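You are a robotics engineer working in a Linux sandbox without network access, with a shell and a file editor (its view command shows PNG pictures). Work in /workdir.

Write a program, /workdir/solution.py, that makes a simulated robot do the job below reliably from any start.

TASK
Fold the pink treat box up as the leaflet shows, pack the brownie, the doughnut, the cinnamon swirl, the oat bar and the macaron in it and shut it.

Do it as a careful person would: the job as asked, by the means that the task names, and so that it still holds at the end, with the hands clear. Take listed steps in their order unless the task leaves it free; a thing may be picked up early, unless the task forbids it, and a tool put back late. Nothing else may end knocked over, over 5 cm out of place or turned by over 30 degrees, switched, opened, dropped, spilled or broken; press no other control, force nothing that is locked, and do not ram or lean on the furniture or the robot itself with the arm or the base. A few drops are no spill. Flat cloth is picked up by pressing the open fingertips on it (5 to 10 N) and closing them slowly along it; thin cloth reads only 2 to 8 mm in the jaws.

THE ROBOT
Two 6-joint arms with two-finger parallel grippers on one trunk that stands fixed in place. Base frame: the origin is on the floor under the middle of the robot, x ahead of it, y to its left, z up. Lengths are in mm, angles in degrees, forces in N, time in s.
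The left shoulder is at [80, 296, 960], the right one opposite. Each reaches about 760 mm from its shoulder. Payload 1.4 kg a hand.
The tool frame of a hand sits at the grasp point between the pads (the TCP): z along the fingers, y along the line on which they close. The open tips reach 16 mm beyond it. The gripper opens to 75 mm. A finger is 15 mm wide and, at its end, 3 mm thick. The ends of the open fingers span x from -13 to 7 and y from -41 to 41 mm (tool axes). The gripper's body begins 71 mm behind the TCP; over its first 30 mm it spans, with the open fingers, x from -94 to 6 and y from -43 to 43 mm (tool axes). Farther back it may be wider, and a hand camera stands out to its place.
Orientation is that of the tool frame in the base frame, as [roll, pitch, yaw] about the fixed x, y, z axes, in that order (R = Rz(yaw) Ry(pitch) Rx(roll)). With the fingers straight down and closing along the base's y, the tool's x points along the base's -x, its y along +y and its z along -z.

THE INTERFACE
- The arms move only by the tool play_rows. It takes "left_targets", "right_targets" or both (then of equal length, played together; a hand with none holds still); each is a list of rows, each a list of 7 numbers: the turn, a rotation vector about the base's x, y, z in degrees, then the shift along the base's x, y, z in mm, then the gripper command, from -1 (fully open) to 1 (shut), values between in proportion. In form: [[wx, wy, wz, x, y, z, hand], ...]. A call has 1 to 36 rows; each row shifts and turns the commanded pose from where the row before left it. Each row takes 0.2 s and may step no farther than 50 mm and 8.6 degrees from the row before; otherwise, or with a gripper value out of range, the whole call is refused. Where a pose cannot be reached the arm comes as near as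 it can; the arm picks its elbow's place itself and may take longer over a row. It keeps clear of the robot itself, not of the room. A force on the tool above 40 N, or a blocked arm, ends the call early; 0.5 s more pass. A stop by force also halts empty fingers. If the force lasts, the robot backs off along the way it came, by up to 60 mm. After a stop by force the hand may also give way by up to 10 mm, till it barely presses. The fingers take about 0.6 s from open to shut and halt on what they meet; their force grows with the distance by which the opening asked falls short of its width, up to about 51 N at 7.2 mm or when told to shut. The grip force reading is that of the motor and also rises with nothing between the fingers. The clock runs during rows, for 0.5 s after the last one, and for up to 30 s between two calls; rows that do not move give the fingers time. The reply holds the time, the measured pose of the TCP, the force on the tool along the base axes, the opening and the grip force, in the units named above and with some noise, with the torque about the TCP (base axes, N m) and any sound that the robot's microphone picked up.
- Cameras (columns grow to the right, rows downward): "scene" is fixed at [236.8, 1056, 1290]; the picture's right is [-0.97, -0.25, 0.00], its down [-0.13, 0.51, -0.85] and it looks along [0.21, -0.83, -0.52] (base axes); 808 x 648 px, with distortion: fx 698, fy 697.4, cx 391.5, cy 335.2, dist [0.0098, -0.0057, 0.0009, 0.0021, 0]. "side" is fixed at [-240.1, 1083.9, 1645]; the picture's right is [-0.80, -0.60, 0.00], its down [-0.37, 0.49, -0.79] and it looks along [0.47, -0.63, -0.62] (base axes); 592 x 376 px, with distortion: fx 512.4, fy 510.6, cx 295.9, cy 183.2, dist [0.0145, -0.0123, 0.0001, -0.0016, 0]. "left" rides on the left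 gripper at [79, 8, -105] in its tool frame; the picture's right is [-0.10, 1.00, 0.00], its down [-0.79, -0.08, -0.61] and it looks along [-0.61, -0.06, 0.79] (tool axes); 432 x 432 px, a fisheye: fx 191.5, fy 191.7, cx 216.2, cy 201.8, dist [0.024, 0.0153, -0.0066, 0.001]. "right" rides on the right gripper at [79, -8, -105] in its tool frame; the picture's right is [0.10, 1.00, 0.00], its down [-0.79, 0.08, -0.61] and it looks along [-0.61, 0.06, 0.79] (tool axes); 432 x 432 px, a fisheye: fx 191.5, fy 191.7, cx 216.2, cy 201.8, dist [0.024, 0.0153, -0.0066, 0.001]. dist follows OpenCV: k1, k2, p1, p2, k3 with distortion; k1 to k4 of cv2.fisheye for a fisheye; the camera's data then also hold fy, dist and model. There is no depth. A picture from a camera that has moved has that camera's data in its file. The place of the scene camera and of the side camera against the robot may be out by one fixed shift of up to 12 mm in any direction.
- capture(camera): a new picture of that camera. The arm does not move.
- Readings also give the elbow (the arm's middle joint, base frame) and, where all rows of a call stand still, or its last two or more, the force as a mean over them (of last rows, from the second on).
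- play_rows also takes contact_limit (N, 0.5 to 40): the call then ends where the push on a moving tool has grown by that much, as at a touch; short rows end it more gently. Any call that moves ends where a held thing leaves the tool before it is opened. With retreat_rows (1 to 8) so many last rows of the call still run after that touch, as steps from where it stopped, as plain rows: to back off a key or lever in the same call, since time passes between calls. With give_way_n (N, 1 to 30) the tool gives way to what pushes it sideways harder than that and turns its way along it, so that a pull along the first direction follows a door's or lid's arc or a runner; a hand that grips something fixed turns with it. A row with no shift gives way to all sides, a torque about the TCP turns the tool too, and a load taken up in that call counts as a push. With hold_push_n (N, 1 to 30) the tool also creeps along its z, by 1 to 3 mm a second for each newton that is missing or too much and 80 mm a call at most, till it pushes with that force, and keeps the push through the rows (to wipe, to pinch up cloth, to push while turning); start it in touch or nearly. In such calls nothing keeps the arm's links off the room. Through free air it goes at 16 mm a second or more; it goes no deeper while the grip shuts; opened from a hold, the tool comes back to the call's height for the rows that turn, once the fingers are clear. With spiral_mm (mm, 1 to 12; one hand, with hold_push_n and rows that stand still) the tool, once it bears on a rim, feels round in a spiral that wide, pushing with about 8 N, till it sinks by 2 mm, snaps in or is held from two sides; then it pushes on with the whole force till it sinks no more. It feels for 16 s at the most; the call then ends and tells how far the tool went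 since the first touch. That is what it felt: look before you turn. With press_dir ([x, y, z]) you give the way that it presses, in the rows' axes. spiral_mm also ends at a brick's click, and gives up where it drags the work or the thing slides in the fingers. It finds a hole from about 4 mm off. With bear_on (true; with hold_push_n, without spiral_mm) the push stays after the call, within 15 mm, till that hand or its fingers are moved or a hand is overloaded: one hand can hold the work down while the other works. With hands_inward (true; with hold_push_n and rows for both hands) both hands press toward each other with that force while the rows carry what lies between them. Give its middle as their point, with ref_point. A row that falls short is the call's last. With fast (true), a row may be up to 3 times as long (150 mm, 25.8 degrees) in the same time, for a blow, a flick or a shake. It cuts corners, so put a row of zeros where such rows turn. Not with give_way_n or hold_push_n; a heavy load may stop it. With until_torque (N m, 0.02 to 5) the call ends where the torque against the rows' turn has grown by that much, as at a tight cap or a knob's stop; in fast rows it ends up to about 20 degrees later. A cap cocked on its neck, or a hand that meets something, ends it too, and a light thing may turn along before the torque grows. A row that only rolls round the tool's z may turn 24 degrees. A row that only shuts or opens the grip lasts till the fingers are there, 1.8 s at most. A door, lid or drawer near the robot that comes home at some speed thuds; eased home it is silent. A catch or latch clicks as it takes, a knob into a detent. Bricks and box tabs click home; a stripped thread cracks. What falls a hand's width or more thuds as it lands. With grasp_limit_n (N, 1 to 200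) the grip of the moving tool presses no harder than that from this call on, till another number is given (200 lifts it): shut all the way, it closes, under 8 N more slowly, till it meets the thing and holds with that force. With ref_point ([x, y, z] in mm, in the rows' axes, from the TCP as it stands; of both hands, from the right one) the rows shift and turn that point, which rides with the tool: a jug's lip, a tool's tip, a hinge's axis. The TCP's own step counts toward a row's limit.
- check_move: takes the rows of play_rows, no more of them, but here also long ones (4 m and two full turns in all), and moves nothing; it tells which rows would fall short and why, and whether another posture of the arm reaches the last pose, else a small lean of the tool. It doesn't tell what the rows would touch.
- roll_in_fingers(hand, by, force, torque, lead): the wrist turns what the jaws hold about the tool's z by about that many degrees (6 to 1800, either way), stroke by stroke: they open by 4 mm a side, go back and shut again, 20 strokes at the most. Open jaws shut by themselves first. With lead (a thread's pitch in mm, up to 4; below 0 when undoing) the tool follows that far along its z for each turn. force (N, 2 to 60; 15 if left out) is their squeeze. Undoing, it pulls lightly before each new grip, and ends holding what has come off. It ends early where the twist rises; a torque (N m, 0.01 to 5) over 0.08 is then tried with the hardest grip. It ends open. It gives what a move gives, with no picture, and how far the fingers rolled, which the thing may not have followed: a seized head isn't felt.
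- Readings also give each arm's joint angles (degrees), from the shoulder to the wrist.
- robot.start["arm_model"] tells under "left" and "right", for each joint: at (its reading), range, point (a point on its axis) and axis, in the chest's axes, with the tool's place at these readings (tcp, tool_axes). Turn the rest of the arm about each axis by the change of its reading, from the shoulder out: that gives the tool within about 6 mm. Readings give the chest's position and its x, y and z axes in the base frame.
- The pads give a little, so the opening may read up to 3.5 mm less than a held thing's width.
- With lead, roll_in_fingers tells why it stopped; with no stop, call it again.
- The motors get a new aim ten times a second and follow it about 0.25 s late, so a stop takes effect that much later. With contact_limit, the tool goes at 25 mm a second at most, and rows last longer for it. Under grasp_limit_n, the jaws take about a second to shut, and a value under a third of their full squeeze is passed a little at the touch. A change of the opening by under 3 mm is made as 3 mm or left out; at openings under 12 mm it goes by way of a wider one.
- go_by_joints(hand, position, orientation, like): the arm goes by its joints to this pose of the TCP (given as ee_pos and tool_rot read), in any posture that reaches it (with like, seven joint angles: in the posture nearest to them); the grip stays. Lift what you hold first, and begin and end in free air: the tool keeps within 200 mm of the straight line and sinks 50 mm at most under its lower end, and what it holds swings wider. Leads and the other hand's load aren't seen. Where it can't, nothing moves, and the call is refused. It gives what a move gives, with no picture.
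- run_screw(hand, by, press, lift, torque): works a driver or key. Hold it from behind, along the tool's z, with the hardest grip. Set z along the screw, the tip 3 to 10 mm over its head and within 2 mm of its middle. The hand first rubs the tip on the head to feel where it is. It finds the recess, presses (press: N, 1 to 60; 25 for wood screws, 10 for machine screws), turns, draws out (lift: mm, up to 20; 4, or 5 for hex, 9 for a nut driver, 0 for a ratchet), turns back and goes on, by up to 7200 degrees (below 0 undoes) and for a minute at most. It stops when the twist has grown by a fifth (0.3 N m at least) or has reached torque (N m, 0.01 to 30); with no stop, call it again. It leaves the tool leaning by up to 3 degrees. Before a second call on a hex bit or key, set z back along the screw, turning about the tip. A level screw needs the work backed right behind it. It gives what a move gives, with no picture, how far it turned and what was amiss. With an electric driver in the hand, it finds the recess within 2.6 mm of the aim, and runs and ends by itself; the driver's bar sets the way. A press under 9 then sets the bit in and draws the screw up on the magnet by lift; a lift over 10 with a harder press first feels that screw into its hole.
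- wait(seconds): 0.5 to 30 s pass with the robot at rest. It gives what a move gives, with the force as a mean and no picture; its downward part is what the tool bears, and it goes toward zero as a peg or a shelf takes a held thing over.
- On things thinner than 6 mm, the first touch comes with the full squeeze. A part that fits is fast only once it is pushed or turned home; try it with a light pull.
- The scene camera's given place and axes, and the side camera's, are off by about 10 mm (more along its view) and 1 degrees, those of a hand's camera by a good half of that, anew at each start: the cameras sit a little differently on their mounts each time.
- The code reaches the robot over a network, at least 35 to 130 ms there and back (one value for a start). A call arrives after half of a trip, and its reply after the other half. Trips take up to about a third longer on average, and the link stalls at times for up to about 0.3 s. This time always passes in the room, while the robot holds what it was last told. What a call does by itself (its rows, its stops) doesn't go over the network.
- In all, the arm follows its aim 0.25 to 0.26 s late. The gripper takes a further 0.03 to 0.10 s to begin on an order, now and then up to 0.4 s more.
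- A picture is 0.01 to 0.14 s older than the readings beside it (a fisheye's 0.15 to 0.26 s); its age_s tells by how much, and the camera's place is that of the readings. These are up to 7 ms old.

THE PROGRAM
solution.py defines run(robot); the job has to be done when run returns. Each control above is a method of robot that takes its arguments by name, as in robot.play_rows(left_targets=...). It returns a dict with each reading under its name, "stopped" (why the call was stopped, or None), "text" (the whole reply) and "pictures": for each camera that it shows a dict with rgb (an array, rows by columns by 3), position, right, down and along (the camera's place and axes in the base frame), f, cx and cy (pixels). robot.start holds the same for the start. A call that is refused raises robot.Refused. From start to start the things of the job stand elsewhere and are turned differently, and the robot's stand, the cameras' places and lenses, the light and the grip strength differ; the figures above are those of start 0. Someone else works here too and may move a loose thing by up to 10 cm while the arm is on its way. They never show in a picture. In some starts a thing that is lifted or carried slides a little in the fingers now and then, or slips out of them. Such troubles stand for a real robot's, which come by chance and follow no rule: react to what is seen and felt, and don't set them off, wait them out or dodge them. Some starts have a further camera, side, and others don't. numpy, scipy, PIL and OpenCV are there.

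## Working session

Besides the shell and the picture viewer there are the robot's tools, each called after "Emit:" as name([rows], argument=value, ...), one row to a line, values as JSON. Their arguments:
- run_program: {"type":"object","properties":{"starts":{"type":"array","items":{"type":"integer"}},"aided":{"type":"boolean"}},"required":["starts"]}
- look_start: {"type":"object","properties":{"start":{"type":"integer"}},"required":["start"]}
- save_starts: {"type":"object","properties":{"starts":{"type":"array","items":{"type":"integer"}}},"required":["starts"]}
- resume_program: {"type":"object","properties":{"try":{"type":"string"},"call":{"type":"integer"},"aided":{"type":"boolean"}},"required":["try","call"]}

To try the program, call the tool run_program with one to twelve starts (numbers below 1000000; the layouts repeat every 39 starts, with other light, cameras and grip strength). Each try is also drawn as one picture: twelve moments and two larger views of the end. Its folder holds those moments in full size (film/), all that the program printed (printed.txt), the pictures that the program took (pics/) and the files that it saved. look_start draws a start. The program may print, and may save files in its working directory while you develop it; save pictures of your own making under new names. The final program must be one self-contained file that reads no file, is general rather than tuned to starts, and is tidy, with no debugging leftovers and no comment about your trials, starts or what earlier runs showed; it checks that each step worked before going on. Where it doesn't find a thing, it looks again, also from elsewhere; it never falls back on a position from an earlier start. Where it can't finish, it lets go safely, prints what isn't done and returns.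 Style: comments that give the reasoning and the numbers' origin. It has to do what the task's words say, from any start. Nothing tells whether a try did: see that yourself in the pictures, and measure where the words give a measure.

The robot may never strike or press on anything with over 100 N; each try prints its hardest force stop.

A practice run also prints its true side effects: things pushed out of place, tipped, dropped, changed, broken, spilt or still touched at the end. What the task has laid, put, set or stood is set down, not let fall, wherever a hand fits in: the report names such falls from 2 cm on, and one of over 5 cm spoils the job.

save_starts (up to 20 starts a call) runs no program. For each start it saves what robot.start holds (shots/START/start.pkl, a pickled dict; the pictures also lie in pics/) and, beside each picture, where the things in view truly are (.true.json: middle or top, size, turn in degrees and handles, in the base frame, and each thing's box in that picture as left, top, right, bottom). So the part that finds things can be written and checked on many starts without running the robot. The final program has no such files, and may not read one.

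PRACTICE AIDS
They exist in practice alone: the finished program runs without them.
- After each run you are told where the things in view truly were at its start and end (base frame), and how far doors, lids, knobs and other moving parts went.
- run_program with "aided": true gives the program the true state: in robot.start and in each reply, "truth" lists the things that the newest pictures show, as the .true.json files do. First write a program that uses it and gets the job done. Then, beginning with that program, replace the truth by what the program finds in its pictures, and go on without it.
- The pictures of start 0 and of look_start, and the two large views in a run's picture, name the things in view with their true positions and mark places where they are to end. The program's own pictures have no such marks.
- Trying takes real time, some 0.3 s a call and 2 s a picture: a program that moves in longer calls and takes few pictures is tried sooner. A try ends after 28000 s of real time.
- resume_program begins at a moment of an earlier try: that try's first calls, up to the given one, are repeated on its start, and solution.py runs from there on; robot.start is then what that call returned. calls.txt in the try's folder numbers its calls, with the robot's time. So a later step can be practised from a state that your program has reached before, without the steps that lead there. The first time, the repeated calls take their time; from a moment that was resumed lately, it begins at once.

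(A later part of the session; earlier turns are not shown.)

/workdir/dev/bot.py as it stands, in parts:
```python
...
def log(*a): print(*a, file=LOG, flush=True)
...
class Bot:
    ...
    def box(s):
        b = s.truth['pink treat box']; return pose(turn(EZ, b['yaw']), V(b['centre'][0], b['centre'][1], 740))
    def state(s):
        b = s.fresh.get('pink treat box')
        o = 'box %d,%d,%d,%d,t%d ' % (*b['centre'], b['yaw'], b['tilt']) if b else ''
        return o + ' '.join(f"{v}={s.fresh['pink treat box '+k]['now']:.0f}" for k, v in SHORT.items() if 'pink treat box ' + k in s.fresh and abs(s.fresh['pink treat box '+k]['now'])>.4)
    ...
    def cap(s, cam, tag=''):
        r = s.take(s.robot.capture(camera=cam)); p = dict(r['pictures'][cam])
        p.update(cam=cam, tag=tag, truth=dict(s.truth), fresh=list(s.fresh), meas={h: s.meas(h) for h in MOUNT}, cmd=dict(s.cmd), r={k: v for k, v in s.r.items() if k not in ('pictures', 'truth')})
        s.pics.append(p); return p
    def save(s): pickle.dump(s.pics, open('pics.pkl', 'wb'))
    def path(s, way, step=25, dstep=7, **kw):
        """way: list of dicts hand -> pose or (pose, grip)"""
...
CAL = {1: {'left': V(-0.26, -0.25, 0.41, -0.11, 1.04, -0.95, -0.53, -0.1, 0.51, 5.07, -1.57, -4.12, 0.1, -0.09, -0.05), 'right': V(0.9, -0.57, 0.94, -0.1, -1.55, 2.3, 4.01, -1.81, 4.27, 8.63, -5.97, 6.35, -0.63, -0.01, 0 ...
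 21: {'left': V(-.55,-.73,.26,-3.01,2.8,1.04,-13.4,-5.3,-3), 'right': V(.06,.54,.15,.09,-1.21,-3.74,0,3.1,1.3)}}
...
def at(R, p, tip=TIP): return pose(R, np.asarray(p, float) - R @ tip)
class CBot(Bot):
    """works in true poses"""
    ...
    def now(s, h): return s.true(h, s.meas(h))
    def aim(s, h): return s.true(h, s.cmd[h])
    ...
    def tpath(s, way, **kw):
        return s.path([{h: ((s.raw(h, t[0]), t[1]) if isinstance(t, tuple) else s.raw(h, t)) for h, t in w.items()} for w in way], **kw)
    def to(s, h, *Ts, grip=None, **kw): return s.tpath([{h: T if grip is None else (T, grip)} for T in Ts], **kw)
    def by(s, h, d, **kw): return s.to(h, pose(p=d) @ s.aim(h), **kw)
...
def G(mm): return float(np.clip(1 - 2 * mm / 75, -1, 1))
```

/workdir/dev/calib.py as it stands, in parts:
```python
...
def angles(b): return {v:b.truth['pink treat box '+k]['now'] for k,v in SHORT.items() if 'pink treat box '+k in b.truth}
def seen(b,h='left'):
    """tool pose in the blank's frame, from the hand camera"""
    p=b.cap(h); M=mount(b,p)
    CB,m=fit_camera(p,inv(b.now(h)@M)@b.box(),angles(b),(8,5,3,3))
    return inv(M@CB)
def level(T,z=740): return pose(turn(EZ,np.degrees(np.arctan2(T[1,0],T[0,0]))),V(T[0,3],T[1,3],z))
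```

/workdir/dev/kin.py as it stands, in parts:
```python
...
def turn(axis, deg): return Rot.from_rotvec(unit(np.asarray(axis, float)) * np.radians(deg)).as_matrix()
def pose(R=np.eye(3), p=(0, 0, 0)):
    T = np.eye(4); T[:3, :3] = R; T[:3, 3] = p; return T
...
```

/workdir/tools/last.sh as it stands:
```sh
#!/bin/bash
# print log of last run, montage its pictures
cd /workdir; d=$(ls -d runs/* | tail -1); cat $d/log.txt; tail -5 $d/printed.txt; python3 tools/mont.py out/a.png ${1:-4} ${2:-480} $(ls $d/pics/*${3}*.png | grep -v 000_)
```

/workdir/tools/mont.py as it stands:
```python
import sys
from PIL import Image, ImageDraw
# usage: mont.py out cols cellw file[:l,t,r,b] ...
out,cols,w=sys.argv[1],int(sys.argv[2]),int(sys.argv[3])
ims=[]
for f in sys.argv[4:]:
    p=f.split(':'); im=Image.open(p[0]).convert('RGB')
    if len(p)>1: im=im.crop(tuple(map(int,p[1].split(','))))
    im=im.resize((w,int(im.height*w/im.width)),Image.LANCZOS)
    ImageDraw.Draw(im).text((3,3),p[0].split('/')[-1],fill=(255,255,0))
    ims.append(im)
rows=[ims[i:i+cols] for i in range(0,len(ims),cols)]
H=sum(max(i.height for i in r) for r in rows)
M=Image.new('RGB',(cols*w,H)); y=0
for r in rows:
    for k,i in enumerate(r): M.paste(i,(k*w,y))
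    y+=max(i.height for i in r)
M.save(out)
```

```bash
cd /workdir && tools/last.sh 5 380
```

```text
down: pin[84.4 -0.8 11. ] out[154.7  -1.1   1.7] F[3.2 1.  5.1] M-0.19 g69.9/0.0 box 395,230,741,-2,t0  SEEN pin[84.4 -0.1 11.4] out[154.8  -0.3   2.6]
push: pin[83.7 -0.3  9.8] out[154.3  -0.6   1.8] F[4.9 0.7 4.7] M-0.19 g70.0/0.0 box 395,230,741,-2,t0  SEEN pin[84.3 -0.   9.9] out[155.   -0.2   2.6]
level: pin[84.4 -1.   4.6] out[155.2  -1.2   2. ] F[ 4.  -0.2  4.4] M0.18 g69.9/0.0 box 395,230,741,-2,t0  
press: pin[84.6 -1.4  2.7] out[155.3  -1.4   0.4] F[ 4.8  1.7 12.8] M0.45 g69.8/0.0 box 395,230,741,-2,t0  SEEN pin[83.5 -0.2  5.1] out[154.3   0.1   3.1]
close: pin[84.6 -1.3  3. ] out[152.4  -1.4   0.6] F[ 4.5  1.9 12.9] M0.44 g66.8/0.1 box 396,230,741,-2,t0  SEEN pin[83.6  0.1  5.1] out[151.3   0.4   3.1]
phi -1: pin[84.9 -1.6  2.7] out[152.7  -1.6   2.6] F[ 3.3  1.6 12.3] M0.49 g66.8/0.0 box 396,230,741,-2,t0  
phi 1: pin[84.9 -1.7  2.8] out[152.7  -1.7   4.9] F[ 3.4  2.5 13.7] M0.47 g66.8/0.0 box 396,230,741,-2,t0  
phi 3: pin[84.6 -1.8  2.9] out[152.3  -1.8   7.2] F[ 3.3  2.4 12.7] M0.49 g66.8/0.1 box 395,230,741,-2,t0  SEEN pin[83.2 -0.3  5. ] out[150.8   0.    9.7]
phi 6: pin[85.  -1.8  3.1] out[152.3  -1.9  11.1] F[ 1.6  3.1 12.7] M0.43 g66.8/0.1 box 395,230,741,-2,t0  
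phi 10: pin[84.9 -1.4  3.1] out[151.5  -1.4  15.8] F[ 0.8  2.6 15.1] M0.51 g66.8/0.1 box 395,230,741,-2,t0  SEEN pin[83.1  0.2  5.2] out[149.7   0.5  17.9]
open: pin[84.7 -1.8  4.8] out[159.   -1.6  20. ] F[0.8 1.5 1.4] M0.03 g74.8/0.1 box 395,230,741,-2,t0  
up: pin[76.5 -0.5 22.5] out[151.1  -0.5  35.6] F[-0.2 -0.3 -1.7] M-0.05 g74.8/0.0 box 395,230,742,-2,t0  
down: pin[84.3  0.  11. ] out[154.4   0.2   1.5] F[3.1 1.1 5.3] M-0.21 g69.8/0.0 box 395,230,742,-2,t0  SEEN pin[83.8  0.5 11.1] out[154.1   0.7   2.2]
push: pin[83.3 -0.3 10. ] out[153.7  -0.2   1.8] F[ 4.4 -0.3  3.9] M-0.15 g69.8/0.2 box 395,230,742,-2,t0  SEEN pin[83.4  0.6 10. ] out[153.8   0.8   2.4]
level: pin[83.7  0.1  6.7] out[154.3   0.4   1.6] F[2.1 2.1 5.4] M-0.17 g69.8/0.0 box 395,230,742,-2,t0  
press: pin[83.8  0.2  4.7] out[154.3   0.6  -0.2] F[-1.7  2.8 12.4] M-0.46 g69.6/0.0 box 395,230,742,-2,t0  SEEN pin[82.8  0.5  7. ] out[153.3   1.    2.5]
close: pin[88.6  0.1  3.7] out[154.    0.4  -0.7] F[-2.6  2.3 13.5] M-0.46 g64.5/0.0 box 395,230,742,-2,t0  SEEN pin[88.4  0.3  6.2] out[153.8   0.7   2.4]
phi -1: pin[89.  -0.   3.1] out[154.3   0.3   4. ] F[ 3.1  3.  13.3] M0.43 g64.3/0.1 box 395,230,741,-2,t0  
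phi 1: pin[89.   0.   2.8] out[154.3   0.4   5.5] F[ 3.   3.  13.7] M0.42 g64.3/0.1 box 395,230,741,-2,t0  
phi 3: pin[89.  -0.3  3.1] out[154.1   0.1   8.3] F[ 3.6  3.2 12. ] M0.48 g64.3/0.1 box 395,230,741,-2,t0  SEEN pin[87.9  0.1  5. ] out[153.    0.6  10. ]
phi 6: pin[89.1  0.1  3. ] out[153.8   0.4  11.6] F[ 2.1  2.5 12.6] M0.49 g64.3/0.1 box 395,230,741,-2,t0  
phi 10: pin[89.1 -0.2  3.1] out[153.1   0.1  16.1] F[ 2.3  2.3 13.1] M0.45 g64.3/0.1 box 395,230,741,-2,t0  SEEN pin[87.7  0.1  5. ] out[151.7   0.5  18.2]
open: pin[88.8 -0.1  4.9] out[162.6   0.5  21. ] F[ 0.9  0.4 -0.1] M-0.03 g74.5/0.0 box 394,230,741,-2,t0  
up: pin[76.8 -0.3 23.4] out[151.2  -0.2  36.4] F[ 0.9  0.2 -1.7] M0.01 g74.5/0.0 box 394,230,742,-2,t0  
```

```bash
cd /workdir && cat > solution.py <<'E'
import sys; sys.path.insert(0,'/workdir/dev')
from calib import *
def run(robot):
    b=CBot(robot,CAL[1]); B=b.box(); L='left'
    pin=lambda g: V(0,g/2+1,17.4); out=lambda g: V(0,-g/2,17.4)
    def say(tag,see=False):
        g=b.r['left_finger_gap']; T=inv(B)@b.now(L); S=seen(b) if see else None
        log(f"{tag}: pin{app(T,pin(g))[::2]} out{app(T,out(g))[::2]} F{np.array(b.r['left_ft_force'])[::2]} M{b.r['left_ft_torque'][1]} g{g}/{b.r['left_gripper_force']}",b.state(), f'SEEN pin{app(S,pin(g))[::2]} out{app(S,out(g))[::2]}' if see else '')
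    for phi0,press,sq in ((-3.8,6,2),(-3.8,6,3),(-4.5,10,3)):
        O=lambda phi,x,z: B@at(ori(90,phi,0),(x,0,z),out(70))
        b.to(L,O(phi0,154,30),grip=G(70)); B=level(b.now(L)@inv(seen(b))); 
        b.to(L,O(phi0,154,3),O(phi0,154,-press),step=6); say('press',1)
        c=app(inv(B)@b.aim(L),pin(70)); g=70
        for i in range(sq):
            g-=3.2; T=B@at(ori(90,phi0,0),c,pin(g)); b.to(L,T,T,grip=G(g)); say('close',i)
        for phi in (-2,0,3,6,10,15,22,30,40,50):
            b.to(L,B@at(ori(90,phi,0),c,pin(g)),dstep=2); say(f'phi {phi}',phi in(3,30))
            if phi>5 and angles(b)['RS']<3: break
        b.to(L,b.aim(L),grip=-1); b.by(L,V(0,0,30)); say('up')
        if angles(b)['RS']>5: break
    b.save()
E
```

```text
(no output)
```

Emit:
run_program(starts=[1], aided=true)

```text
start 1: the program ran to its end; ended at 42 s after 46 calls; force stops 0; side effects: none; picture: runs/015_start1/film.png
truly, at the start (base frame, mm): pink treat box middle [395.0, 230.0, 741.0], turned -2.0 degrees; brownie middle [275.0, -77.0, 766.0], turned -86.0 degrees; pink treat box inside top [395.0, 232.0, 743.0], turned -2.0 degrees; doughnut middle [359.0, -76.0, 763.0], turned -90.0 degrees; cinnamon swirl middle [445.0, -76.0, 763.0], turned -50.0 degrees; oat bar middle [299.0, -180.0, 763.0], turned -3.0 degrees; macaron middle [419.0, -179.0, 764.0], turned -90.0 degrees; pink treat box front wall middle [391.0, 124.0, 741.0], turned to -0.0 degrees (shut 90.0, open 0.0); pink treat box wall top middle [390.0, 95.0, 741.0], turned to -0.0 degrees (shut 90.0, open 0.0); pink treat box left front ear middle [268.0, 130.0, 741.0], turned to -0.0 degrees (shut 90.0, open 0.0); pink treat box left side middle [272.0, 235.0, 741.0], turned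 to 0.0 degrees (shut 90.0, open 0.0); pink treat box inner wall middle [389.0, 65.0, 741.0], turned to -0.0 degrees (shut 90.0, open 0.0); pink treat box right front ear middle [514.0, 120.0, 741.0], turned to -0.0 degrees (shut 90.0, open 0.0); pink treat box right side middle [518.0, 225.0, 741.0], turned to 0.0 degrees (shut 90.0, open 0.0); pink treat box back wall middle [400.0, 336.0, 741.0], turned to -0.0 degrees (shut 90.0, open 0.0); pink treat box left back ear middle [277.0, 340.0, 741.0], turned to 0.0 degrees (shut 90.0, open 0.0)
truly, at the end (base frame, mm): pink treat box middle [391.0, 230.0, 742.0], turned -3.0 degrees; brownie middle [275.0, -77.0, 766.0], turned -86.0 degrees; pink treat box inside top [391.0, 232.0, 743.0], turned -3.0 degrees; doughnut middle [359.0, -76.0, 763.0], turned -90.0 degrees; cinnamon swirl middle [445.0, -76.0, 763.0], turned -50.0 degrees; oat bar middle [299.0, -180.0, 763.0], turned -3.0 degrees; macaron middle [419.0, -179.0, 764.0], turned -90.0 degrees; pink treat box right side middle [514.0, 224.0, 742.0], turned to 0.0 degrees (shut 90.0, open 0.0); pink treat box right back ear middle [519.0, 329.0, 742.0], turned to 0.0 degrees (shut 90.0, open 0.0); pink treat box right front ear middle [509.0, 119.0, 742.0], turned to 0.0 degrees (shut 90.0, open 0.0); pink treat box back wall middle [396.0, 336.0, 742.0], turned to 0.0 degrees (shut 90.0, open 0.0); pink treat box front wall middle [386.0, 124.0, 742.0], turned to 0.0 degrees (shut 90.0, open 0.0); pink treat box wall top middle [384.0, 94.0, 742.0], turned to 0.0 degrees (shut 90.0, open 0.0); pink treat box inner wall middle [383.0, 65.0, 742.0], turned to 0.0 degrees (shut 90.0, open 0.0); pink treat box right lid wing middle [514.0, 434.0, 742.0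], turned to 0.0 degrees (shut 90.0, open 0.0); box leaflet middle [706.0, 138.0, 873.0], turned -81.0 degrees
truly, parts that move: pink treat box front wall turns from 90 (shut) to 0 (open) degrees: -0 at the start, -0 to -0 on the way, 0 at the end; pink treat box wall top turns from 90 (shut) to 0 (open) degrees: -0 at the start, -0 to -0 on the way, 0 at the end; pink treat box left front ear turns from 90 (shut) to 0 (open) degrees: -0 at the start, -0 to -0 on the way, -0 at the end; pink treat box left side turns from 90 (shut) to 0 (open) degrees: 0 at the start, 0 to 0 on the way, 0 at the end; pink treat box inner wall turns from 90 (shut) to 0 (open) degrees: -0 at the start, -0 to -0 on the way, 0 at the end; pink treat box right front ear turns from 90 (shut) to 0 (open) degrees: -0 at the start, -0 to -0 on the way, 0 at the end; pink treat box right side turns from 90 (shut) to 0 (open) degrees: 0 at the start, 0 to 0 on the way, 0 at the end; pink treat box back wall turns from 90 (shut) to 0 (open) degrees: -0 at the start, -0 to -0 on the way, 0 at the end
```

```bash
cd /workdir && tools/last.sh 5 380
```

```text
press: pin[82.5  3.1] out[153.3  -1.6] F[-3.6  6. ] M-0.2 g69.9/0.0 box 395,230,741,-2,t0  SEEN pin[83.   4.6] out[153.7   0.3]
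close: pin[84.6  2.7] out[152.3  -1.5] F[1.4 7.1] M-0.19 g66.8/0.0 box 395,230,741,-2,t0  
close: pin[86.5  1.9] out[151.2  -1.5] F[1.6 6.1] M-0.18 g63.8/0.0 box 395,230,741,-2,t0  SEEN pin[87.5  3.2] out[152.3   0.3]
phi -2: pin[86.8  1.8] out[151.6   0.4] F[4.4 5.7] M0.25 g63.8/0.0 box 395,230,741,-2,t0  
phi 0: pin[87.2  1.8] out[152.    2.7] F[3.3 4.8] M0.22 g63.8/0.1 box 395,230,741,-2,t0  
phi 3: pin[87.3  1.7] out[151.7   5.9] F[3.1 5.1] M0.25 g63.6/0.1 box 395,230,741,-2,t0  SEEN pin[87.8  2.7] out[152.3   7.1]
phi 6: pin[87.5  1.9] out[151.6   9.8] F[3.7 4.6] M0.22 g63.6/0.0 box 395,230,741,-2,t0  
up: pin[76.9 27. ] out[152.3  34.9] F[ 0.4 -0.8] M-0.03 g74.8/0.1 box 394,230,742,-2,t0  
press: pin[83.5  2.9] out[154.   -1.7] F[-1.4  6.5] M-0.24 g69.6/0.1 box 394,230,742,-2,t0  SEEN pin[82.6  4.1] out[153.   -0.3]
close: pin[86.2  2.5] out[153.6  -1.3] F[1.5 7.1] M-0.27 g66.5/0.1 box 394,230,742,-2,t0  
close: pin[88.1  1.7] out[152.4  -1.3] F[2.8 7.3] M-0.19 g63.4/0.1 box 394,230,741,-2,t0  SEEN pin[87.8  2.9] out[152.2   0.6]
close: pin[88.7  1.6] out[150.   -1.4] F[0.7 6. ] M0.17 g60.4/0.1 box 395,230,741,-2,t0  SEEN pin[88.6  2.8] out[150.    0.5]
phi -2: pin[89.3  1.8] out[150.7   1. ] F[3.8 7.3] M0.24 g60.4/0.1 box 395,230,741,-2,t0  
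phi 0: pin[89.3  1.9] out[150.7   3.2] F[3.8 4.8] M0.19 g60.4/0.0 box 395,230,741,-2,t0  
phi 3: pin[89.6  1.7] out[150.9   6.1] F[4.6 5.5] M0.19 g60.4/0.0 box 395,230,741,-2,t0  SEEN pin[88.5  2.7] out[149.7   7.4]
phi 6: pin[89.8  1.6] out[150.7   9.2] F[3.6 5.7] M0.19 g60.4/0.2 box 395,230,741,-2,t0  
up: pin[76.3 26.2] out[151.3  34.2] F[-0.2 -0.5] M-0.01 g74.5/0.1 box 393,230,741,-3,t0  
press: pin[83.5  2.9] out[153.6  -2.4] F[-3.7 10.3] M-0.33 g69.3/0.1 box 393,230,741,-3,t0  SEEN pin[82.9  4.9] out[153.1  -0. ]
close: pin[86.2  2.4] out[153.2  -2.3] F[ 0.6 11.9] M-0.4 g66.1/0.1 box 393,230,741,-3,t0  
close: pin[88.6  1.5] out[152.4  -2.2] F[ 2.2 10.9] M-0.32 g63.0/0.1 box 393,230,741,-3,t0  SEEN pin[88.4  4. ] out[152.3   0.9]
close: pin[90.6  1.2] out[151.5  -2.2] F[ 1.1 10.1] M-0.32 g60.0/0.1 box 393,230,741,-3,t0  SEEN pin[91.3  3.3] out[152.2   0.8]
phi -2: pin[91.2  1. ] out[152.    0.7] F[ 4.6 11.2] M0.35 g59.8/0.2 box 393,230,741,-3,t0  
phi 0: pin[91.5  1. ] out[152.3   2.7] F[ 3.8 10.4] M0.33 g59.8/0.0 box 393,230,741,-3,t0  
phi 3: pin[91.9  1.2] out[152.4   6.4] F[3.5 9.8] M0.35 g59.8/0.0 box 393,230,741,-3,t0  SEEN pin[91.3  2.9] out[151.9   7.9]
phi 6: pin[92.2  1.1] out[152.4   9.5] F[ 2.8 10.7] M0.33 g59.8/0.1 box 393,230,741,-3,t0  
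up: pin[75.6 23.4] out[151.2  31.7] F[ 1.8 -1.6] M-0.01 g75.0/0.2 box 391,230,742,-3,t0  
```

```bash
cd /workdir
cat > solution.py <<'E'
import sys; sys.path.insert(0,'/workdir/dev')
from calib import *
def run(robot):
    b=CBot(robot,CAL[1]); B=b.box(); L='left'
    pin=lambda g: V(0,g/2+1,17.4); out=lambda g: V(0,-g/2,17.4)
    def say(tag,see=False):
        g=b.r['left_finger_gap']; T=inv(B)@b.now(L); S=seen(b) if see else None
        log(f"{tag}: pin{app(T,pin(g))[::2]} out{app(T,out(g))[::2]} F{np.array(b.r['left_ft_force'])[::2]} M{b.r['left_ft_torque'][1]} g{g}/{b.r['left_gripper_force']}",b.state(), f'SEEN pin{app(S,pin(g))[::2]} out{app(S,out(g))[::2]}' if see else '')
    for phi0,press,sq in ((-3,7,1),(-3,7,2),(-3.2,12,3)):
        O=lambda phi,x,z: B@at(ori(90,phi,0),(x,0,z),out(74))
        b.to(L,O(-6,155,30),grip=G(74)); B=level(b.now(L)@inv(seen(b))); 
        b.to(L,O(-6,155,5),O(-6,155,-.7),O(-6,141,-.7),step=5); say('push',1); B=level(b.now(L)@inv(seen(b))); 
        b.to(L,O(phi0,150,-1),O(phi0,150,-press),step=4,dstep=2); say('press',1)
        c=app(inv(B)@b.aim(L),pin(74)); g=74
        for i in range(sq):
            g-=3.2; T=B@at(ori(90,phi0,0),c,pin(g)); b.to(L,T,T,grip=G(g)); say('close',1)
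        for phi in (-1.5,0,3,6,10,15,22,30,40,50):
            b.to(L,B@at(ori(90,phi,0),c,pin(g)),dstep=2); say(f'phi {phi}',phi in(3,30))
            if phi>5 and angles(b)['RS']<3: break
        b.to(L,b.aim(L),grip=-1); b.by(L,V(0,0,30)); say('up')
        if angles(b)['RS']>5: break
    b.save()
E
```

```text
(no output)
```

Emit:
run_program(starts=[1], aided=true)

```text
start 1: the program ran to its end; ended at 49 s after 55 calls; force stops 0; side effects: none; picture: runs/016_start1/film.png
truly, at the start (base frame, mm): pink treat box middle [395.0, 230.0, 741.0], turned -2.0 degrees; brownie middle [275.0, -77.0, 766.0], turned -86.0 degrees; pink treat box inside top [395.0, 232.0, 743.0], turned -2.0 degrees; doughnut middle [359.0, -76.0, 763.0], turned -90.0 degrees; cinnamon swirl middle [445.0, -76.0, 763.0], turned -50.0 degrees; oat bar middle [299.0, -180.0, 763.0], turned -3.0 degrees; macaron middle [419.0, -179.0, 764.0], turned -90.0 degrees; pink treat box front wall middle [391.0, 124.0, 741.0], turned to -0.0 degrees (shut 90.0, open 0.0); pink treat box wall top middle [390.0, 95.0, 741.0], turned to -0.0 degrees (shut 90.0, open 0.0); pink treat box left front ear middle [268.0, 130.0, 741.0], turned to -0.0 degrees (shut 90.0, open 0.0); pink treat box left side middle [272.0, 235.0, 741.0], turned to 0.0 degrees (shut 90.0, open 0.0); pink treat box inner wall middle [389.0, 65.0, 741.0], turned to -0.0 degrees (shut 90.0, open 0.0); pink treat box right front ear middle [514.0, 120.0, 741.0], turned to -0.0 degrees (shut 90.0, open 0.0); pink treat box right side middle [518.0, 225.0, 741.0], turned to 0.0 degrees (shut 90.0, open 0.0); pink treat box back wall middle [400.0, 336.0, 741.0], turned to -0.0 degrees (shut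 90.0, open 0.0); pink treat box left back ear middle [277.0, 340.0, 741.0], turned to 0.0 degrees (shut 90.0, open 0.0)
truly, at the end (base frame, mm): pink treat box middle [384.0, 231.0, 742.0], turned -3.0 degrees; brownie middle [275.0, -77.0, 766.0], turned -86.0 degrees; pink treat box inside top [384.0, 233.0, 743.0], turned -3.0 degrees; doughnut middle [359.0, -76.0, 763.0], turned -90.0 degrees; cinnamon swirl middle [445.0, -76.0, 763.0], turned -50.0 degrees; oat bar middle [299.0, -180.0, 763.0], turned -3.0 degrees; macaron middle [419.0, -179.0, 764.0], turned -90.0 degrees; pink treat box right side middle [507.0, 224.0, 742.0], turned to 1.1 degrees (shut 90.0, open 0.0); pink treat box right back ear middle [513.0, 329.0, 742.0], turned to 0.0 degrees (shut 90.0, open 0.0); pink treat box right front ear middle [500.0, 119.0, 742.0], turned to 0.0 degrees (shut 90.0, open 0.0); pink treat box back wall middle [390.0, 337.0, 742.0], turned to 0.0 degrees (shut 90.0, open 0.0); pink treat box front wall middle [378.0, 126.0, 742.0], turned to 0.0 degrees (shut 90.0, open 0.0); pink treat box wall top middle [376.0, 96.0, 742.0], turned to -0.0 degrees (shut 90.0, open 0.0); pink treat box inner wall middle [374.0, 67.0, 742.0], turned to -0.0 degrees (shut 90.0, open 0.0); pink treat box right lid wing middle [508.0, 434.0, 742.0], turned to 0.0 degrees (shut 90.0, open 0.0); box leaflet middle [706.0, 138.0, 873.0], turned -81.0 degrees
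truly, parts that move: pink treat box front wall turns from 90 (shut) to 0 (open) degrees: -0 at the start, -0 to -0 on the way, 0 at the end; pink treat box wall top turns from 90 (shut) to 0 (open) degrees: -0 at the start, -0 to -0 on the way, -0 at the end; pink treat box left front ear turns from 90 (shut) to 0 (open) degrees: -0 at the start, -0 to -0 on the way, -0 at the end; pink treat box left side turns from 90 (shut) to 0 (open) degrees: 0 at the start, 0 to 0 on the way, 0 at the end; pink treat box inner wall turns from 90 (shut) to 0 (open) degrees: -0 at the start, -0 to -0 on the way, -0 at the end; pink treat box right front ear turns from 90 (shut) to 0 (open) degrees: -0 at the start, -0 to -0 on the way, 0 at the end; pink treat box right side turns from 90 (shut) to 0 (open) degrees: 0 at the start, 0 to 13.5 on the way, 1.1 at the end; pink treat box back wall turns from 90 (shut) to 0 (open) degrees: -0 at the start, -0 to -0 on the way, 0 at the end
```

```bash
cd /workdir && tools/last.sh 5 380
```

```text
push: pin[71.8  6.2] out[147.5  -0.1] F[4.7 1.1] M-0.08 g75.0/0.0 box 394,230,742,-2,t0  SEEN pin[73.4  5.9] out[149.2   0. ]
press: pin[74.6  2.5] out[150.3  -1.7] F[1.9 9.9] M-0.36 g74.8/0.0 box 394,230,742,-2,t0  SEEN pin[73.5  4.2] out[149.2   0.3]
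close: pin[77.9  1.7] out[149.4  -1.6] F[1.  7.6] M-0.29 g70.6/0.0 box 394,231,742,-2,t0  SEEN pin[77.6  3.2] out[149.2   0.3]
phi -1.5: pin[78.1  1.3] out[149.7  -0.2] F[3.9 8.4] M0.31 g70.6/0.1 box 394,231,741,-2,t0  
phi 0: pin[78.1  1.3] out[149.7   2. ] F[4.2 8.9] M0.37 g70.6/0.1 box 394,231,741,-2,t0  
phi 3: pin[78.4  1.3] out[149.9   5.4] F[2.5 8.3] M0.36 g70.6/0.0 box 394,231,741,-2,t0  SEEN pin[77.9  2.6] out[149.4   6.9]
phi 6: pin[78.5  1.2] out[149.7   9.5] F[2.9 9.7] M0.38 g70.6/0.0 box 394,230,741,-2,t0  
up: pin[72.4 25.8] out[147.8  33.5] F[-0.3 -1.7] M-0.03 g74.8/0.0 box 393,230,742,-3,t0  
push: pin[70.7  6.2] out[146.2  -0.3] F[-2.4  0.5] M-0.04 g74.8/0.3 box 389,231,741,-3,t0  SEEN pin[74.4  5. ] out[150.1  -0.1]
press: pin[74.7  2.4] out[150.   -1.7] F[ 0.9 10.2] M-0.43 g74.5/0.0 box 388,231,742,-3,t0  SEEN pin[73.5  3.9] out[148.9   0.1]
close: pin[77.8  1.6] out[149.2  -1.6] F[-0.8  8.9] M-0.34 g70.5/0.1 box 387,231,742,-3,t0  SEEN pin[77.7  3.5] out[149.1   0.8]
close: pin[79.8  1.5] out[148.2  -1.3] F[4.  9.9] M0.36 g67.5/0.1 box 387,231,741,-3,t0  SEEN pin[80.2  2.9] out[148.6   0.6]
phi -1.5: pin[80.2  1.2] out[148.6   0.4] F[4.4 8.2] M0.35 g67.5/0.2 box 387,231,741,-3,t0 RS=2 
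phi 0: pin[80.4  0.9] out[148.7   1.8] F[2.8 9.2] M0.37 g67.3/0.1 box 387,231,741,-3,t0 RS=1 
phi 3: pin[80.9  1.4] out[149.   6.] F[3.6 8.1] M0.32 g67.3/0.0 box 387,231,741,-3,t0 RS=1 SEEN pin[80.6  2.7] out[148.7   7.4]
phi 6: pin[80.8  0.9] out[148.6   9. ] F[ 2.8 10.3] M0.35 g67.3/0.0 box 387,231,741,-3,t0 RS=1 
up: pin[71.4 24.9] out[147.   32.6] F[-0.8 -1.6] M0.01 g75.0/0.1 box 386,231,742,-3,t0 RS=1 
push: pin[73.5  5.6] out[149.3  -0.1] F[4.1 0.9] M-0.09 g75.0/0.0 box 386,231,742,-3,t0 RS=1 SEEN pin[73.4  5.5] out[149.2   0.4]
press: pin[73.9  2. ] out[149.4  -3. ] F[-3.8 14.8] M-0.51 g74.7/0.1 box 386,231,742,-3,t0 RS=1 SEEN pin[73.3  4.5] out[148.9   0. ]
close: pin[78.  1.] out[149.2  -2.8] F[ 0.1 14.2] M-0.52 g70.3/0.0 box 386,231,742,-3,t0 RS=1 SEEN pin[78.   3.6] out[149.2   0.3]
close: pin[80.9  0.2] out[148.8  -2.7] F[ 1.1 14.5] M0.02 g67.0/0.0 box 385,231,741,-3,t0 RS=1 SEEN pin[81.1  3.2] out[149.    0.9]
close: pin[81.5  0.3] out[147.9  -2. ] F[ 4.1 14.9] M0.5 g65.4/7.5 box 385,231,741,-3,t0 RS=2 SEEN pin[82.1  3.2] out[148.5   1.6]
phi -1.5: pin[82.1  0.4] out[148.3   0.3] F[ 3.9 14.2] M0.56 g65.2/7.3 box 385,231,741,-3,t0 RS=4 
phi 0: pin[81.7  0.2] out[147.9   1.6] F[ 4.1 13.4] M0.5 g65.2/6.8 box 385,231,741,-3,t0 RS=6 
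phi 3: pin[81.9 -0.1] out[147.8   4.8] F[ 3.5 15.7] M0.64 g65.1/5.3 box 385,231,741,-3,t0 RS=10 SEEN pin[82.2  3.2] out[148.1   8.7]
phi 6: pin[82.4  0.4] out[147.8   8.9] F[ 3.  14.4] M0.76 g65.0/4.0 box 385,231,741,-3,t0 RS=14 
phi 10: pin[82.8  0.4] out[146.4  13.3] F[-0.3 16.7] M0.54 g63.9/0.0 box 385,231,741,-3,t0 RS=1 
up: pin[69.4 19.8] out[144.3  32.8] F[ 1.8 -1.8] M-0.04 g75.0/0.0 box 384,231,742,-3,t0 RS=1 
```

```bash
cd /workdir && cat > solution.py <<'E'
import sys; sys.path.insert(0,'/workdir/dev')
from calib import *
def run(robot):
    b=CBot(robot,CAL[1]); B=b.box(); L='left'
    pin=lambda g: V(0,g/2+1,17.4); out=lambda g: V(0,-g/2,17.4)
    def say(tag,see=False):
        g=b.r['left_finger_gap']; T=inv(B)@b.now(L); S=seen(b) if see else None
        log(f"{tag}: pin{app(T,pin(g))[::2]} out{app(T,out(g))[::2]} F{np.array(b.r['left_ft_force'])[::2]} M{b.r['left_ft_torque'][1]} g{g}/{b.r['left_gripper_force']}",b.state(), f'SEEN pin{app(S,pin(g))[::2]} out{app(S,out(g))[::2]}' if see else '')
    for phi0,press,sq in ((-2.8,14,10),(-2.8,18,14),(-2.8,14,8)):
        O=lambda phi,x,z: B@at(ori(90,phi,0),(x,0,z),out(68))
        b.to(L,O(-6,155,30),grip=G(68),grasp_limit_n=200); B=level(b.now(L)@inv(seen(b))); 
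        b.to(L,O(-6,155,5),O(-6,155,-.7),O(-6,141,-.7),step=5); B=level(b.now(L)@inv(seen(b))); 
        b.to(L,O(phi0,150,-1),O(phi0,150,-press),step=4,dstep=2); say('press')
        c=app(inv(B)@b.aim(L),pin(68))
        T=B@at(ori(90,phi0,0),c,pin(62)); b.to(L,T,T,T,T,T,grip=1,grasp_limit_n=sq); say('close',1)
        for phi in (-1.5,0,3,6,10,15,20,25,30,35,40,45,50):
            b.to(L,B@at(ori(90,phi,0),c,pin(b.r['left_finger_gap'])),dstep=2); say(f'phi {phi}',phi in(3,30))
            if phi>2 and angles(b)['RS']<3: break
        b.to(L,b.aim(L),grip=-1); b.by(L,V(0,0,30)); say('up')
        if angles(b)['RS']>5: break
    b.save()
E
```

```text
(no output)
```

Emit:
run_program(starts=[1], aided=true)

```text
start 1: the program ran to its end; ended at 28 s after 24 calls; force stops 0; side effects: treat box is still touched; picture: runs/017_start1/film.png
truly, at the start (base frame, mm): pink treat box middle [395.0, 230.0, 741.0], turned -2.0 degrees; brownie middle [275.0, -77.0, 766.0], turned -86.0 degrees; pink treat box inside top [395.0, 232.0, 743.0], turned -2.0 degrees; doughnut middle [359.0, -76.0, 763.0], turned -90.0 degrees; cinnamon swirl middle [445.0, -76.0, 763.0], turned -50.0 degrees; oat bar middle [299.0, -180.0, 763.0], turned -3.0 degrees; macaron middle [419.0, -179.0, 764.0], turned -90.0 degrees; pink treat box front wall middle [391.0, 124.0, 741.0], turned to -0.0 degrees (shut 90.0, open 0.0); pink treat box wall top middle [390.0, 95.0, 741.0], turned to -0.0 degrees (shut 90.0, open 0.0); pink treat box left front ear middle [268.0, 130.0, 741.0], turned to -0.0 degrees (shut 90.0, open 0.0); pink treat box left side middle [272.0, 235.0, 741.0], turned to 0.0 degrees (shut 90.0, open 0.0); pink treat box inner wall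 middle [389.0, 65.0, 741.0], turned to -0.0 degrees (shut 90.0, open 0.0); pink treat box right front ear middle [514.0, 120.0, 741.0], turned to -0.0 degrees (shut 90.0, open 0.0); pink treat box right side middle [518.0, 225.0, 741.0], turned to 0.0 degrees (shut 90.0, open 0.0); pink treat box back wall middle [400.0, 336.0, 741.0], turned to -0.0 degrees (shut 90.0, open 0.0); pink treat box left back ear middle [277.0, 340.0, 741.0], turned to 0.0 degrees (shut 90.0, open 0.0)
truly, at the end (base frame, mm): pink treat box middle [367.0, 236.0, 741.0], turned -6.0 degrees; brownie middle [275.0, -77.0, 766.0], turned -86.0 degrees; pink treat box inside top [367.0, 237.0, 743.0], turned -6.0 degrees; doughnut middle [359.0, -76.0, 763.0], turned -90.0 degrees; cinnamon swirl middle [445.0, -76.0, 763.0], turned -50.0 degrees; oat bar middle [299.0, -180.0, 763.0], turned -3.0 degrees; macaron middle [419.0, -179.0, 764.0], turned -90.0 degrees; pink treat box right side middle [489.0, 223.0, 744.0], turned to 5.7 degrees (shut 90.0, open 0.0); pink treat box right back ear middle [500.0, 327.0, 744.0], turned to 0.0 degrees (shut 90.0, open 0.0); pink treat box right front ear middle [478.0, 118.0, 744.0], turned to -0.0 degrees (shut 90.0, open 0.0); pink treat box back wall middle [378.0, 341.0, 741.0], turned to 0.0 degrees (shut 90.0, open 0.0); pink treat box front wall middle [356.0, 130.0, 742.0], turned to 0.0 degrees (shut 90.0, open 0.0); pink treat box wall top middle [352.0, 101.0, 742.0], turned to -0.0 degrees (shut 90.0, open 0.0); pink treat box inner wall middle [349.0, 71.0, 742.0], turned to -0.0 degrees (shut 90.0, open 0.0); pink treat box right lid wing middle [501.0, 432.0, 742.0], turned to 0.0 degrees (shut 90.0, open 0.0); pink treat box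 lid middle [389.0, 441.0, 741.0], turned to -0.0 degrees (shut 90.0, open 0.0)
truly, parts that move: pink treat box front wall turns from 90 (shut) to 0 (open) degrees: -0 at the start, -0 to -0 on the way, 0 at the end; pink treat box wall top turns from 90 (shut) to 0 (open) degrees: -0 at the start, -0 to -0 on the way, -0 at the end; pink treat box left front ear turns from 90 (shut) to 0 (open) degrees: -0 at the start, -0 to -0 on the way, -0 at the end; pink treat box left side turns from 90 (shut) to 0 (open) degrees: 0 at the start, 0 to 0 on the way, 0 at the end; pink treat box inner wall turns from 90 (shut) to 0 (open) degrees: -0 at the start, -0 to -0 on the way, -0 at the end; pink treat box right front ear turns from 90 (shut) to 0 (open) degrees: -0 at the start, -0 to -0 on the way, -0 at the end; pink treat box right side turns from 90 (shut) to 0 (open) degrees: 0 at the start, 0 to 22 on the way, 5.7 at the end; pink treat box back wall turns from 90 (shut) to 0 (open) degrees: -0 at the start, -0 to -0 on the way, 0 at the end
```

```bash
cd /workdir && tools/last.sh 5 380
```

```text
press: pin[81.3 -0. ] out[149.8  -3.4] F[-0.5 19.1] M-0.64 g67.6/0.0 box 395,230,742,-2,t0  
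close: pin[84.8 -0.4] out[148.5  -2.7] F[ 2.4 16.9] M0.49 g62.8/9.3 box 395,230,741,-2,t0 RS=1 SEEN pin[84.8  3. ] out[148.5   1.3]
phi -1.5: pin[85.  -0.3] out[148.8  -1.2] F[ 3.4 18.6] M0.63 g62.8/9.3 box 395,230,741,-2,t0 RS=2 
phi 0: pin[84.9 -0.2] out[148.6   0.4] F[ 4.  17.4] M0.65 g62.7/8.9 box 395,230,741,-2,t0 RS=4 
phi 3: pin[85.3 -0.3] out[148.7   3.8] F[ 2.1 19. ] M0.78 g62.5/8.7 box 395,230,741,-2,t0 RS=8 SEEN pin[85.2  3.1] out[148.5   7.6]
phi 6: pin[85.3 -0.5] out[148.3   7.1] F[-0.7 18.2] M0.67 g62.4/7.7 box 395,230,741,-2,t0 RS=12 
phi 10: pin[88.  -0.3] out[147.4  11.4] F[-0.6 19.2] M0.76 g59.5/8.9 box 395,230,741,-2,t0 RS=16 
phi 15: pin[88.3 -0. ] out[146.1  16.6] F[-1.4 20.1] M0.8 g59.2/6.4 box 395,230,741,-2,t0 RS=22 
phi 20: pin[96.7  0.9] out[133.8  15.4] F[-3.5 16.5] M0.39 g38.9/0.0 box 394,230,741,-3,t0 RS=6 
phi 25: pin[101.4   1.7] out[119.9  11.4] F[-1.   4.7] M0.02 g19.9/0.1 box 397,229,741,-2,t0 RS=6 
phi 30: pin[100.4   2.5] out[101.2   3.1] F[1.9 0.7] M-0.04 g0.0/29.6 box 396,229,741,-3,t0 RS=6 SEEN pin[97.5  2.7] out[98.3  3.2]
phi 35: pin[95.1  1.3] out[95.8  2. ] F[1.4 4.9] M-0.01 g0.0/30.2 box 392,230,741,-3,t0 RS=6 
phi 40: pin[93.7  1.6] out[94.5  2.3] F[1.7 3.6] M0.02 g0.0/29.9 box 390,231,741,-3,t0 RS=6 
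phi 45: pin[92.1  2.3] out[92.8  3. ] F[1.3 3.7] M-0.01 g0.0/29.8 box 389,231,741,-3,t0 RS=6 
phi 50: pin[91.7  2.5] out[92.3  3.3] F[0.1 5.6] M0.03 g0.0/29.6 box 388,231,741,-3,t0 RS=6 
up: pin[70.7  4.1] out[114.8  65. ] F[2.2 1.3] M-0.05 g74.2/0.1 box 367,236,741,-6,t0 RS=6 
```

```bash
cd /workdir
cat > dev/fold.py <<'E'
from calib import *
L='left'; Rr='right'; TZ=17.4
class Hinge:
    """frame: origin on the table under the hinge, x outward along the flap; s=+1: tool +y is the pin finger"""
    def __init__(s,b,az,p,sg): s.b=b; s.h=pose(turn(EZ,az),V(*p,0)); s.s=sg
    def pin(s,g): return V(0,s.s*(g/2+1),TZ)
    def out(s,g): return V(0,-s.s*g/2,TZ)
    def T(s,phi,u,z,pt): return s.b.B@s.h@at(ori(90*s.s,phi,0),(u,0,z),pt)
    def where(s,pt): return app(inv(s.b.B@s.h)@s.b.now(L),pt)
    def say(s,tag):
        b=s.b; g=b.r['left_finger_gap']; R=(b.B@s.h)[:3,:3].T
        log(f"{b.r['time']:.0f} {tag}: pin{s.where(s.pin(g))} out{s.where(s.out(g))[::2]} F{(R@b.r['left_ft_force'])[::2]} M{(R@b.r['left_ft_torque'])[1]:.2f} g{g}/{b.r['left_gripper_force']}",b.state(),b.r['stopped'] or '')
def relocate(b,h=L): b.B=level(b.now(h)@inv(seen(b,h)))
def way(b,pts,h=L,**kw): return b.tpath([{h:(T,G(g))} for T,g in pts],**kw)
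def first(b,H,W,top=40,press=14):
    g=74; o=H.out(g)
    way(b,[(H.T(-6,W+5,70,o),g),(H.T(-6,W+5,25,o),g)],step=45); relocate(b)
    way(b,[(H.T(-6,W+5,5,o),g),(H.T(-6,W+5,-1,o),g),(H.T(-6,W-10,-1,o),g)],step=7); H.say('push')
    u=H.where(o)[0]; b.B=b.B@H.h@pose(p=(min(0,u-W+.5),0,0))@inv(H.h)
    pts=[(H.T(-5,W-2,-press/2,o),g),(H.T(-5,W-2,-press,o),g)]
    for phi,g in ((-4,71),(-2.7,68),(-1.4,65),(0,62)): pts+=[(H.T(phi,W-4,-press,H.out(g)),g)]*2
    way(b,pts); H.say('bite')
    c=H.where(H.pin(62))[0]; pts=[]
    for phi in np.arange(3,top+.1,3):
        g=62-3.1*(phi>=9)-3.1*(phi>=18)-3.1*(phi>=30)
        pts.append((H.T(phi,min(c+(62-g)*.7,-3),-press,H.pin(g)),g))
        if phi%12==0 or phi+3>top: way(b,pts); H.say(f'phi {phi}'); pts=[]
    c=H.where(H.pin(g))[0]
    way(b,[(H.T(phi,c,0,H.pin(g+6)),g+6),(H.T(phi,c-6,14,H.pin(g+14)),g+14)],step=8); H.say('let go')
def stroke(b,H,W,th,top,a=12,press=10):
    sd=lambda d:np.sin(np.radians(d)); cd=lambda d:np.cos(np.radians(d))
    g=min(74,a+W*cd(th)+12)
    way(b,[(H.T(0,-a,10,H.pin(g)),g),(H.T(0,-a,-press,H.pin(g)),g)]); pts=[]; h=W*sd(th)
    for phi in np.r_[0,0,np.arange(0,top+.1,4)]:
        d=np.degrees(np.arcsin(min(1,(h+a*sd(phi))/W))); g=max(0,a*cd(phi)+W*cd(d)-5)
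        pts.append((H.T(phi,-a,-press,H.pin(g+3)),g))
        if len(pts)>2 or phi+4>top: way(b,pts); H.say(f'phi {phi} want {phi+d:.0f}'); pts=[]
        if phi+d>104: break
    if pts: way(b,pts); H.say('end')
    c=H.where(H.pin(g))[0]
    way(b,[(H.T(phi,c,0,H.pin(g+8)),g+8),(H.T(phi,c-6,14,H.pin(g+24)),g+24)],step=8); H.say('let go')
E
cat > solution.py <<'E'
import sys; sys.path.insert(0,'/workdir/dev')
from fold import *
def run(robot):
    b=CBot(robot,CAL[1]); b.B=b.box()
    for n,H,top in (('RS',Hinge(b,0,(96.5,0),1),48),('LS',Hinge(b,180,(-96.5,0),-1),36)):
        first(b,H,53.5,top)
        for i in range(2):
            if angles(b)[n]<80: stroke(b,H,53.5,angles(b)[n],top)
        b.by(L,-60*b.aim(L)[:3,2]+V(0,0,25)); b.cap('scene')
    b.save()
E
```

```text
(no output)
```

Emit:
run_program(starts=[1], aided=true)

```text
start 1: the program ran to its end; ended at 71 s after 47 calls; force stops 6, the hardest at 57 N; side effects: none; picture: runs/018_start1/film.png
truly, at the start (base frame, mm): pink treat box middle [395.0, 230.0, 741.0], turned -2.0 degrees; brownie middle [275.0, -77.0, 766.0], turned -86.0 degrees; pink treat box inside top [395.0, 232.0, 743.0], turned -2.0 degrees; doughnut middle [359.0, -76.0, 763.0], turned -90.0 degrees; cinnamon swirl middle [445.0, -76.0, 763.0], turned -50.0 degrees; oat bar middle [299.0, -180.0, 763.0], turned -3.0 degrees; macaron middle [419.0, -179.0, 764.0], turned -90.0 degrees; pink treat box front wall middle [391.0, 124.0, 741.0], turned to -0.0 degrees (shut 90.0, open 0.0); pink treat box wall top middle [390.0, 95.0, 741.0], turned to -0.0 degrees (shut 90.0, open 0.0); pink treat box left front ear middle [268.0, 130.0, 741.0], turned to -0.0 degrees (shut 90.0, open 0.0);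 pink treat box left side middle [272.0, 235.0, 741.0], turned to 0.0 degrees (shut 90.0, open 0.0); pink treat box inner wall middle [389.0, 65.0, 741.0], turned to -0.0 degrees (shut 90.0, open 0.0); pink treat box right front ear middle [514.0, 120.0, 741.0], turned to -0.0 degrees (shut 90.0, open 0.0); pink treat box right side middle [518.0, 225.0, 741.0], turned to 0.0 degrees (shut 90.0, open 0.0); pink treat box back wall middle [400.0, 336.0, 741.0], turned to -0.0 degrees (shut 90.0, open 0.0); pink treat box left back ear middle [277.0, 340.0, 741.0], turned to 0.0 degrees (shut 90.0, open 0.0)
truly, at the end (base frame, mm): pink treat box middle [430.0, 216.0, 742.0], turned -1.0 degrees; brownie middle [275.0, -77.0, 766.0], turned -86.0 degrees; pink treat box inside top [430.0, 218.0, 743.0], turned -1.0 degrees; doughnut middle [359.0, -76.0, 763.0], turned -90.0 degrees; cinnamon swirl middle [445.0, -76.0, 763.0], turned -50.0 degrees; oat bar middle [299.0, -180.0, 763.0], turned -3.0 degrees; macaron middle [419.0, -179.0, 764.0], turned -90.0 degrees; pink treat box left side middle [307.0, 219.0, 742.0], turned to 0.0 degrees (shut 90.0, open 0.0); pink treat box left back ear middle [310.0, 324.0, 742.0], turned to 0.2 degrees (shut 90.0, open 0.0); pink treat box left front ear middle [305.0, 114.0, 742.0], turned to 0.1 degrees (shut 90.0, open 0.0); pink treat box back wall middle [433.0, 322.0, 742.0], turned to -0.0 degrees (shut 90.0, open 0.0); pink treat box front wall middle [428.0, 110.0, 742.0], turned to 0.2 degrees (shut 90.0, open 0.0); pink treat box wall top middle [427.0, 81.0, 742.0], turned to 0.0 degrees (shut 90.0, open 0.0); pink treat box inner wall middle [426.0, 51.0, 742.0], turned to 0.0 degrees (shut 90.0, open 0.0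); pink treat box right side middle [553.0, 213.0, 742.0], turned to 0.0 degrees (shut 90.0, open 0.0); pink treat box left lid wing middle [323.0, 428.0, 742.0], turned to 0.0 degrees (shut 90.0, open 0.0)
truly, parts that move: pink treat box front wall turns from 90 (shut) to 0 (open) degrees: -0 at the start, -0 to 0.2 on the way, 0.2 at the end; pink treat box wall top turns from 90 (shut) to 0 (open) degrees: -0 at the start, -0 to -0 on the way, 0 at the end; pink treat box left front ear turns from 90 (shut) to 0 (open) degrees: -0 at the start, -0 to 0.1 on the way, 0.1 at the end; pink treat box left side turns from 90 (shut) to 0 (open) degrees: 0 at the start, 0 to 1 on the way, 0 at the end; pink treat box inner wall turns from 90 (shut) to 0 (open) degrees: -0 at the start, -0 to -0 on the way, 0 at the end; pink treat box right front ear turns from 90 (shut) to 0 (open) degrees: -0 at the start, -0 to 0.1 on the way, 0.1 at the end; pink treat box right side turns from 90 (shut) to 0 (open) degrees: 0 at the start, 0 to 3 on the way, 0 at the end; pink treat box back wall turns from 90 (shut) to 0 (open) degrees: -0 at the start, -0 to -0 on the way, -0 at the end
```

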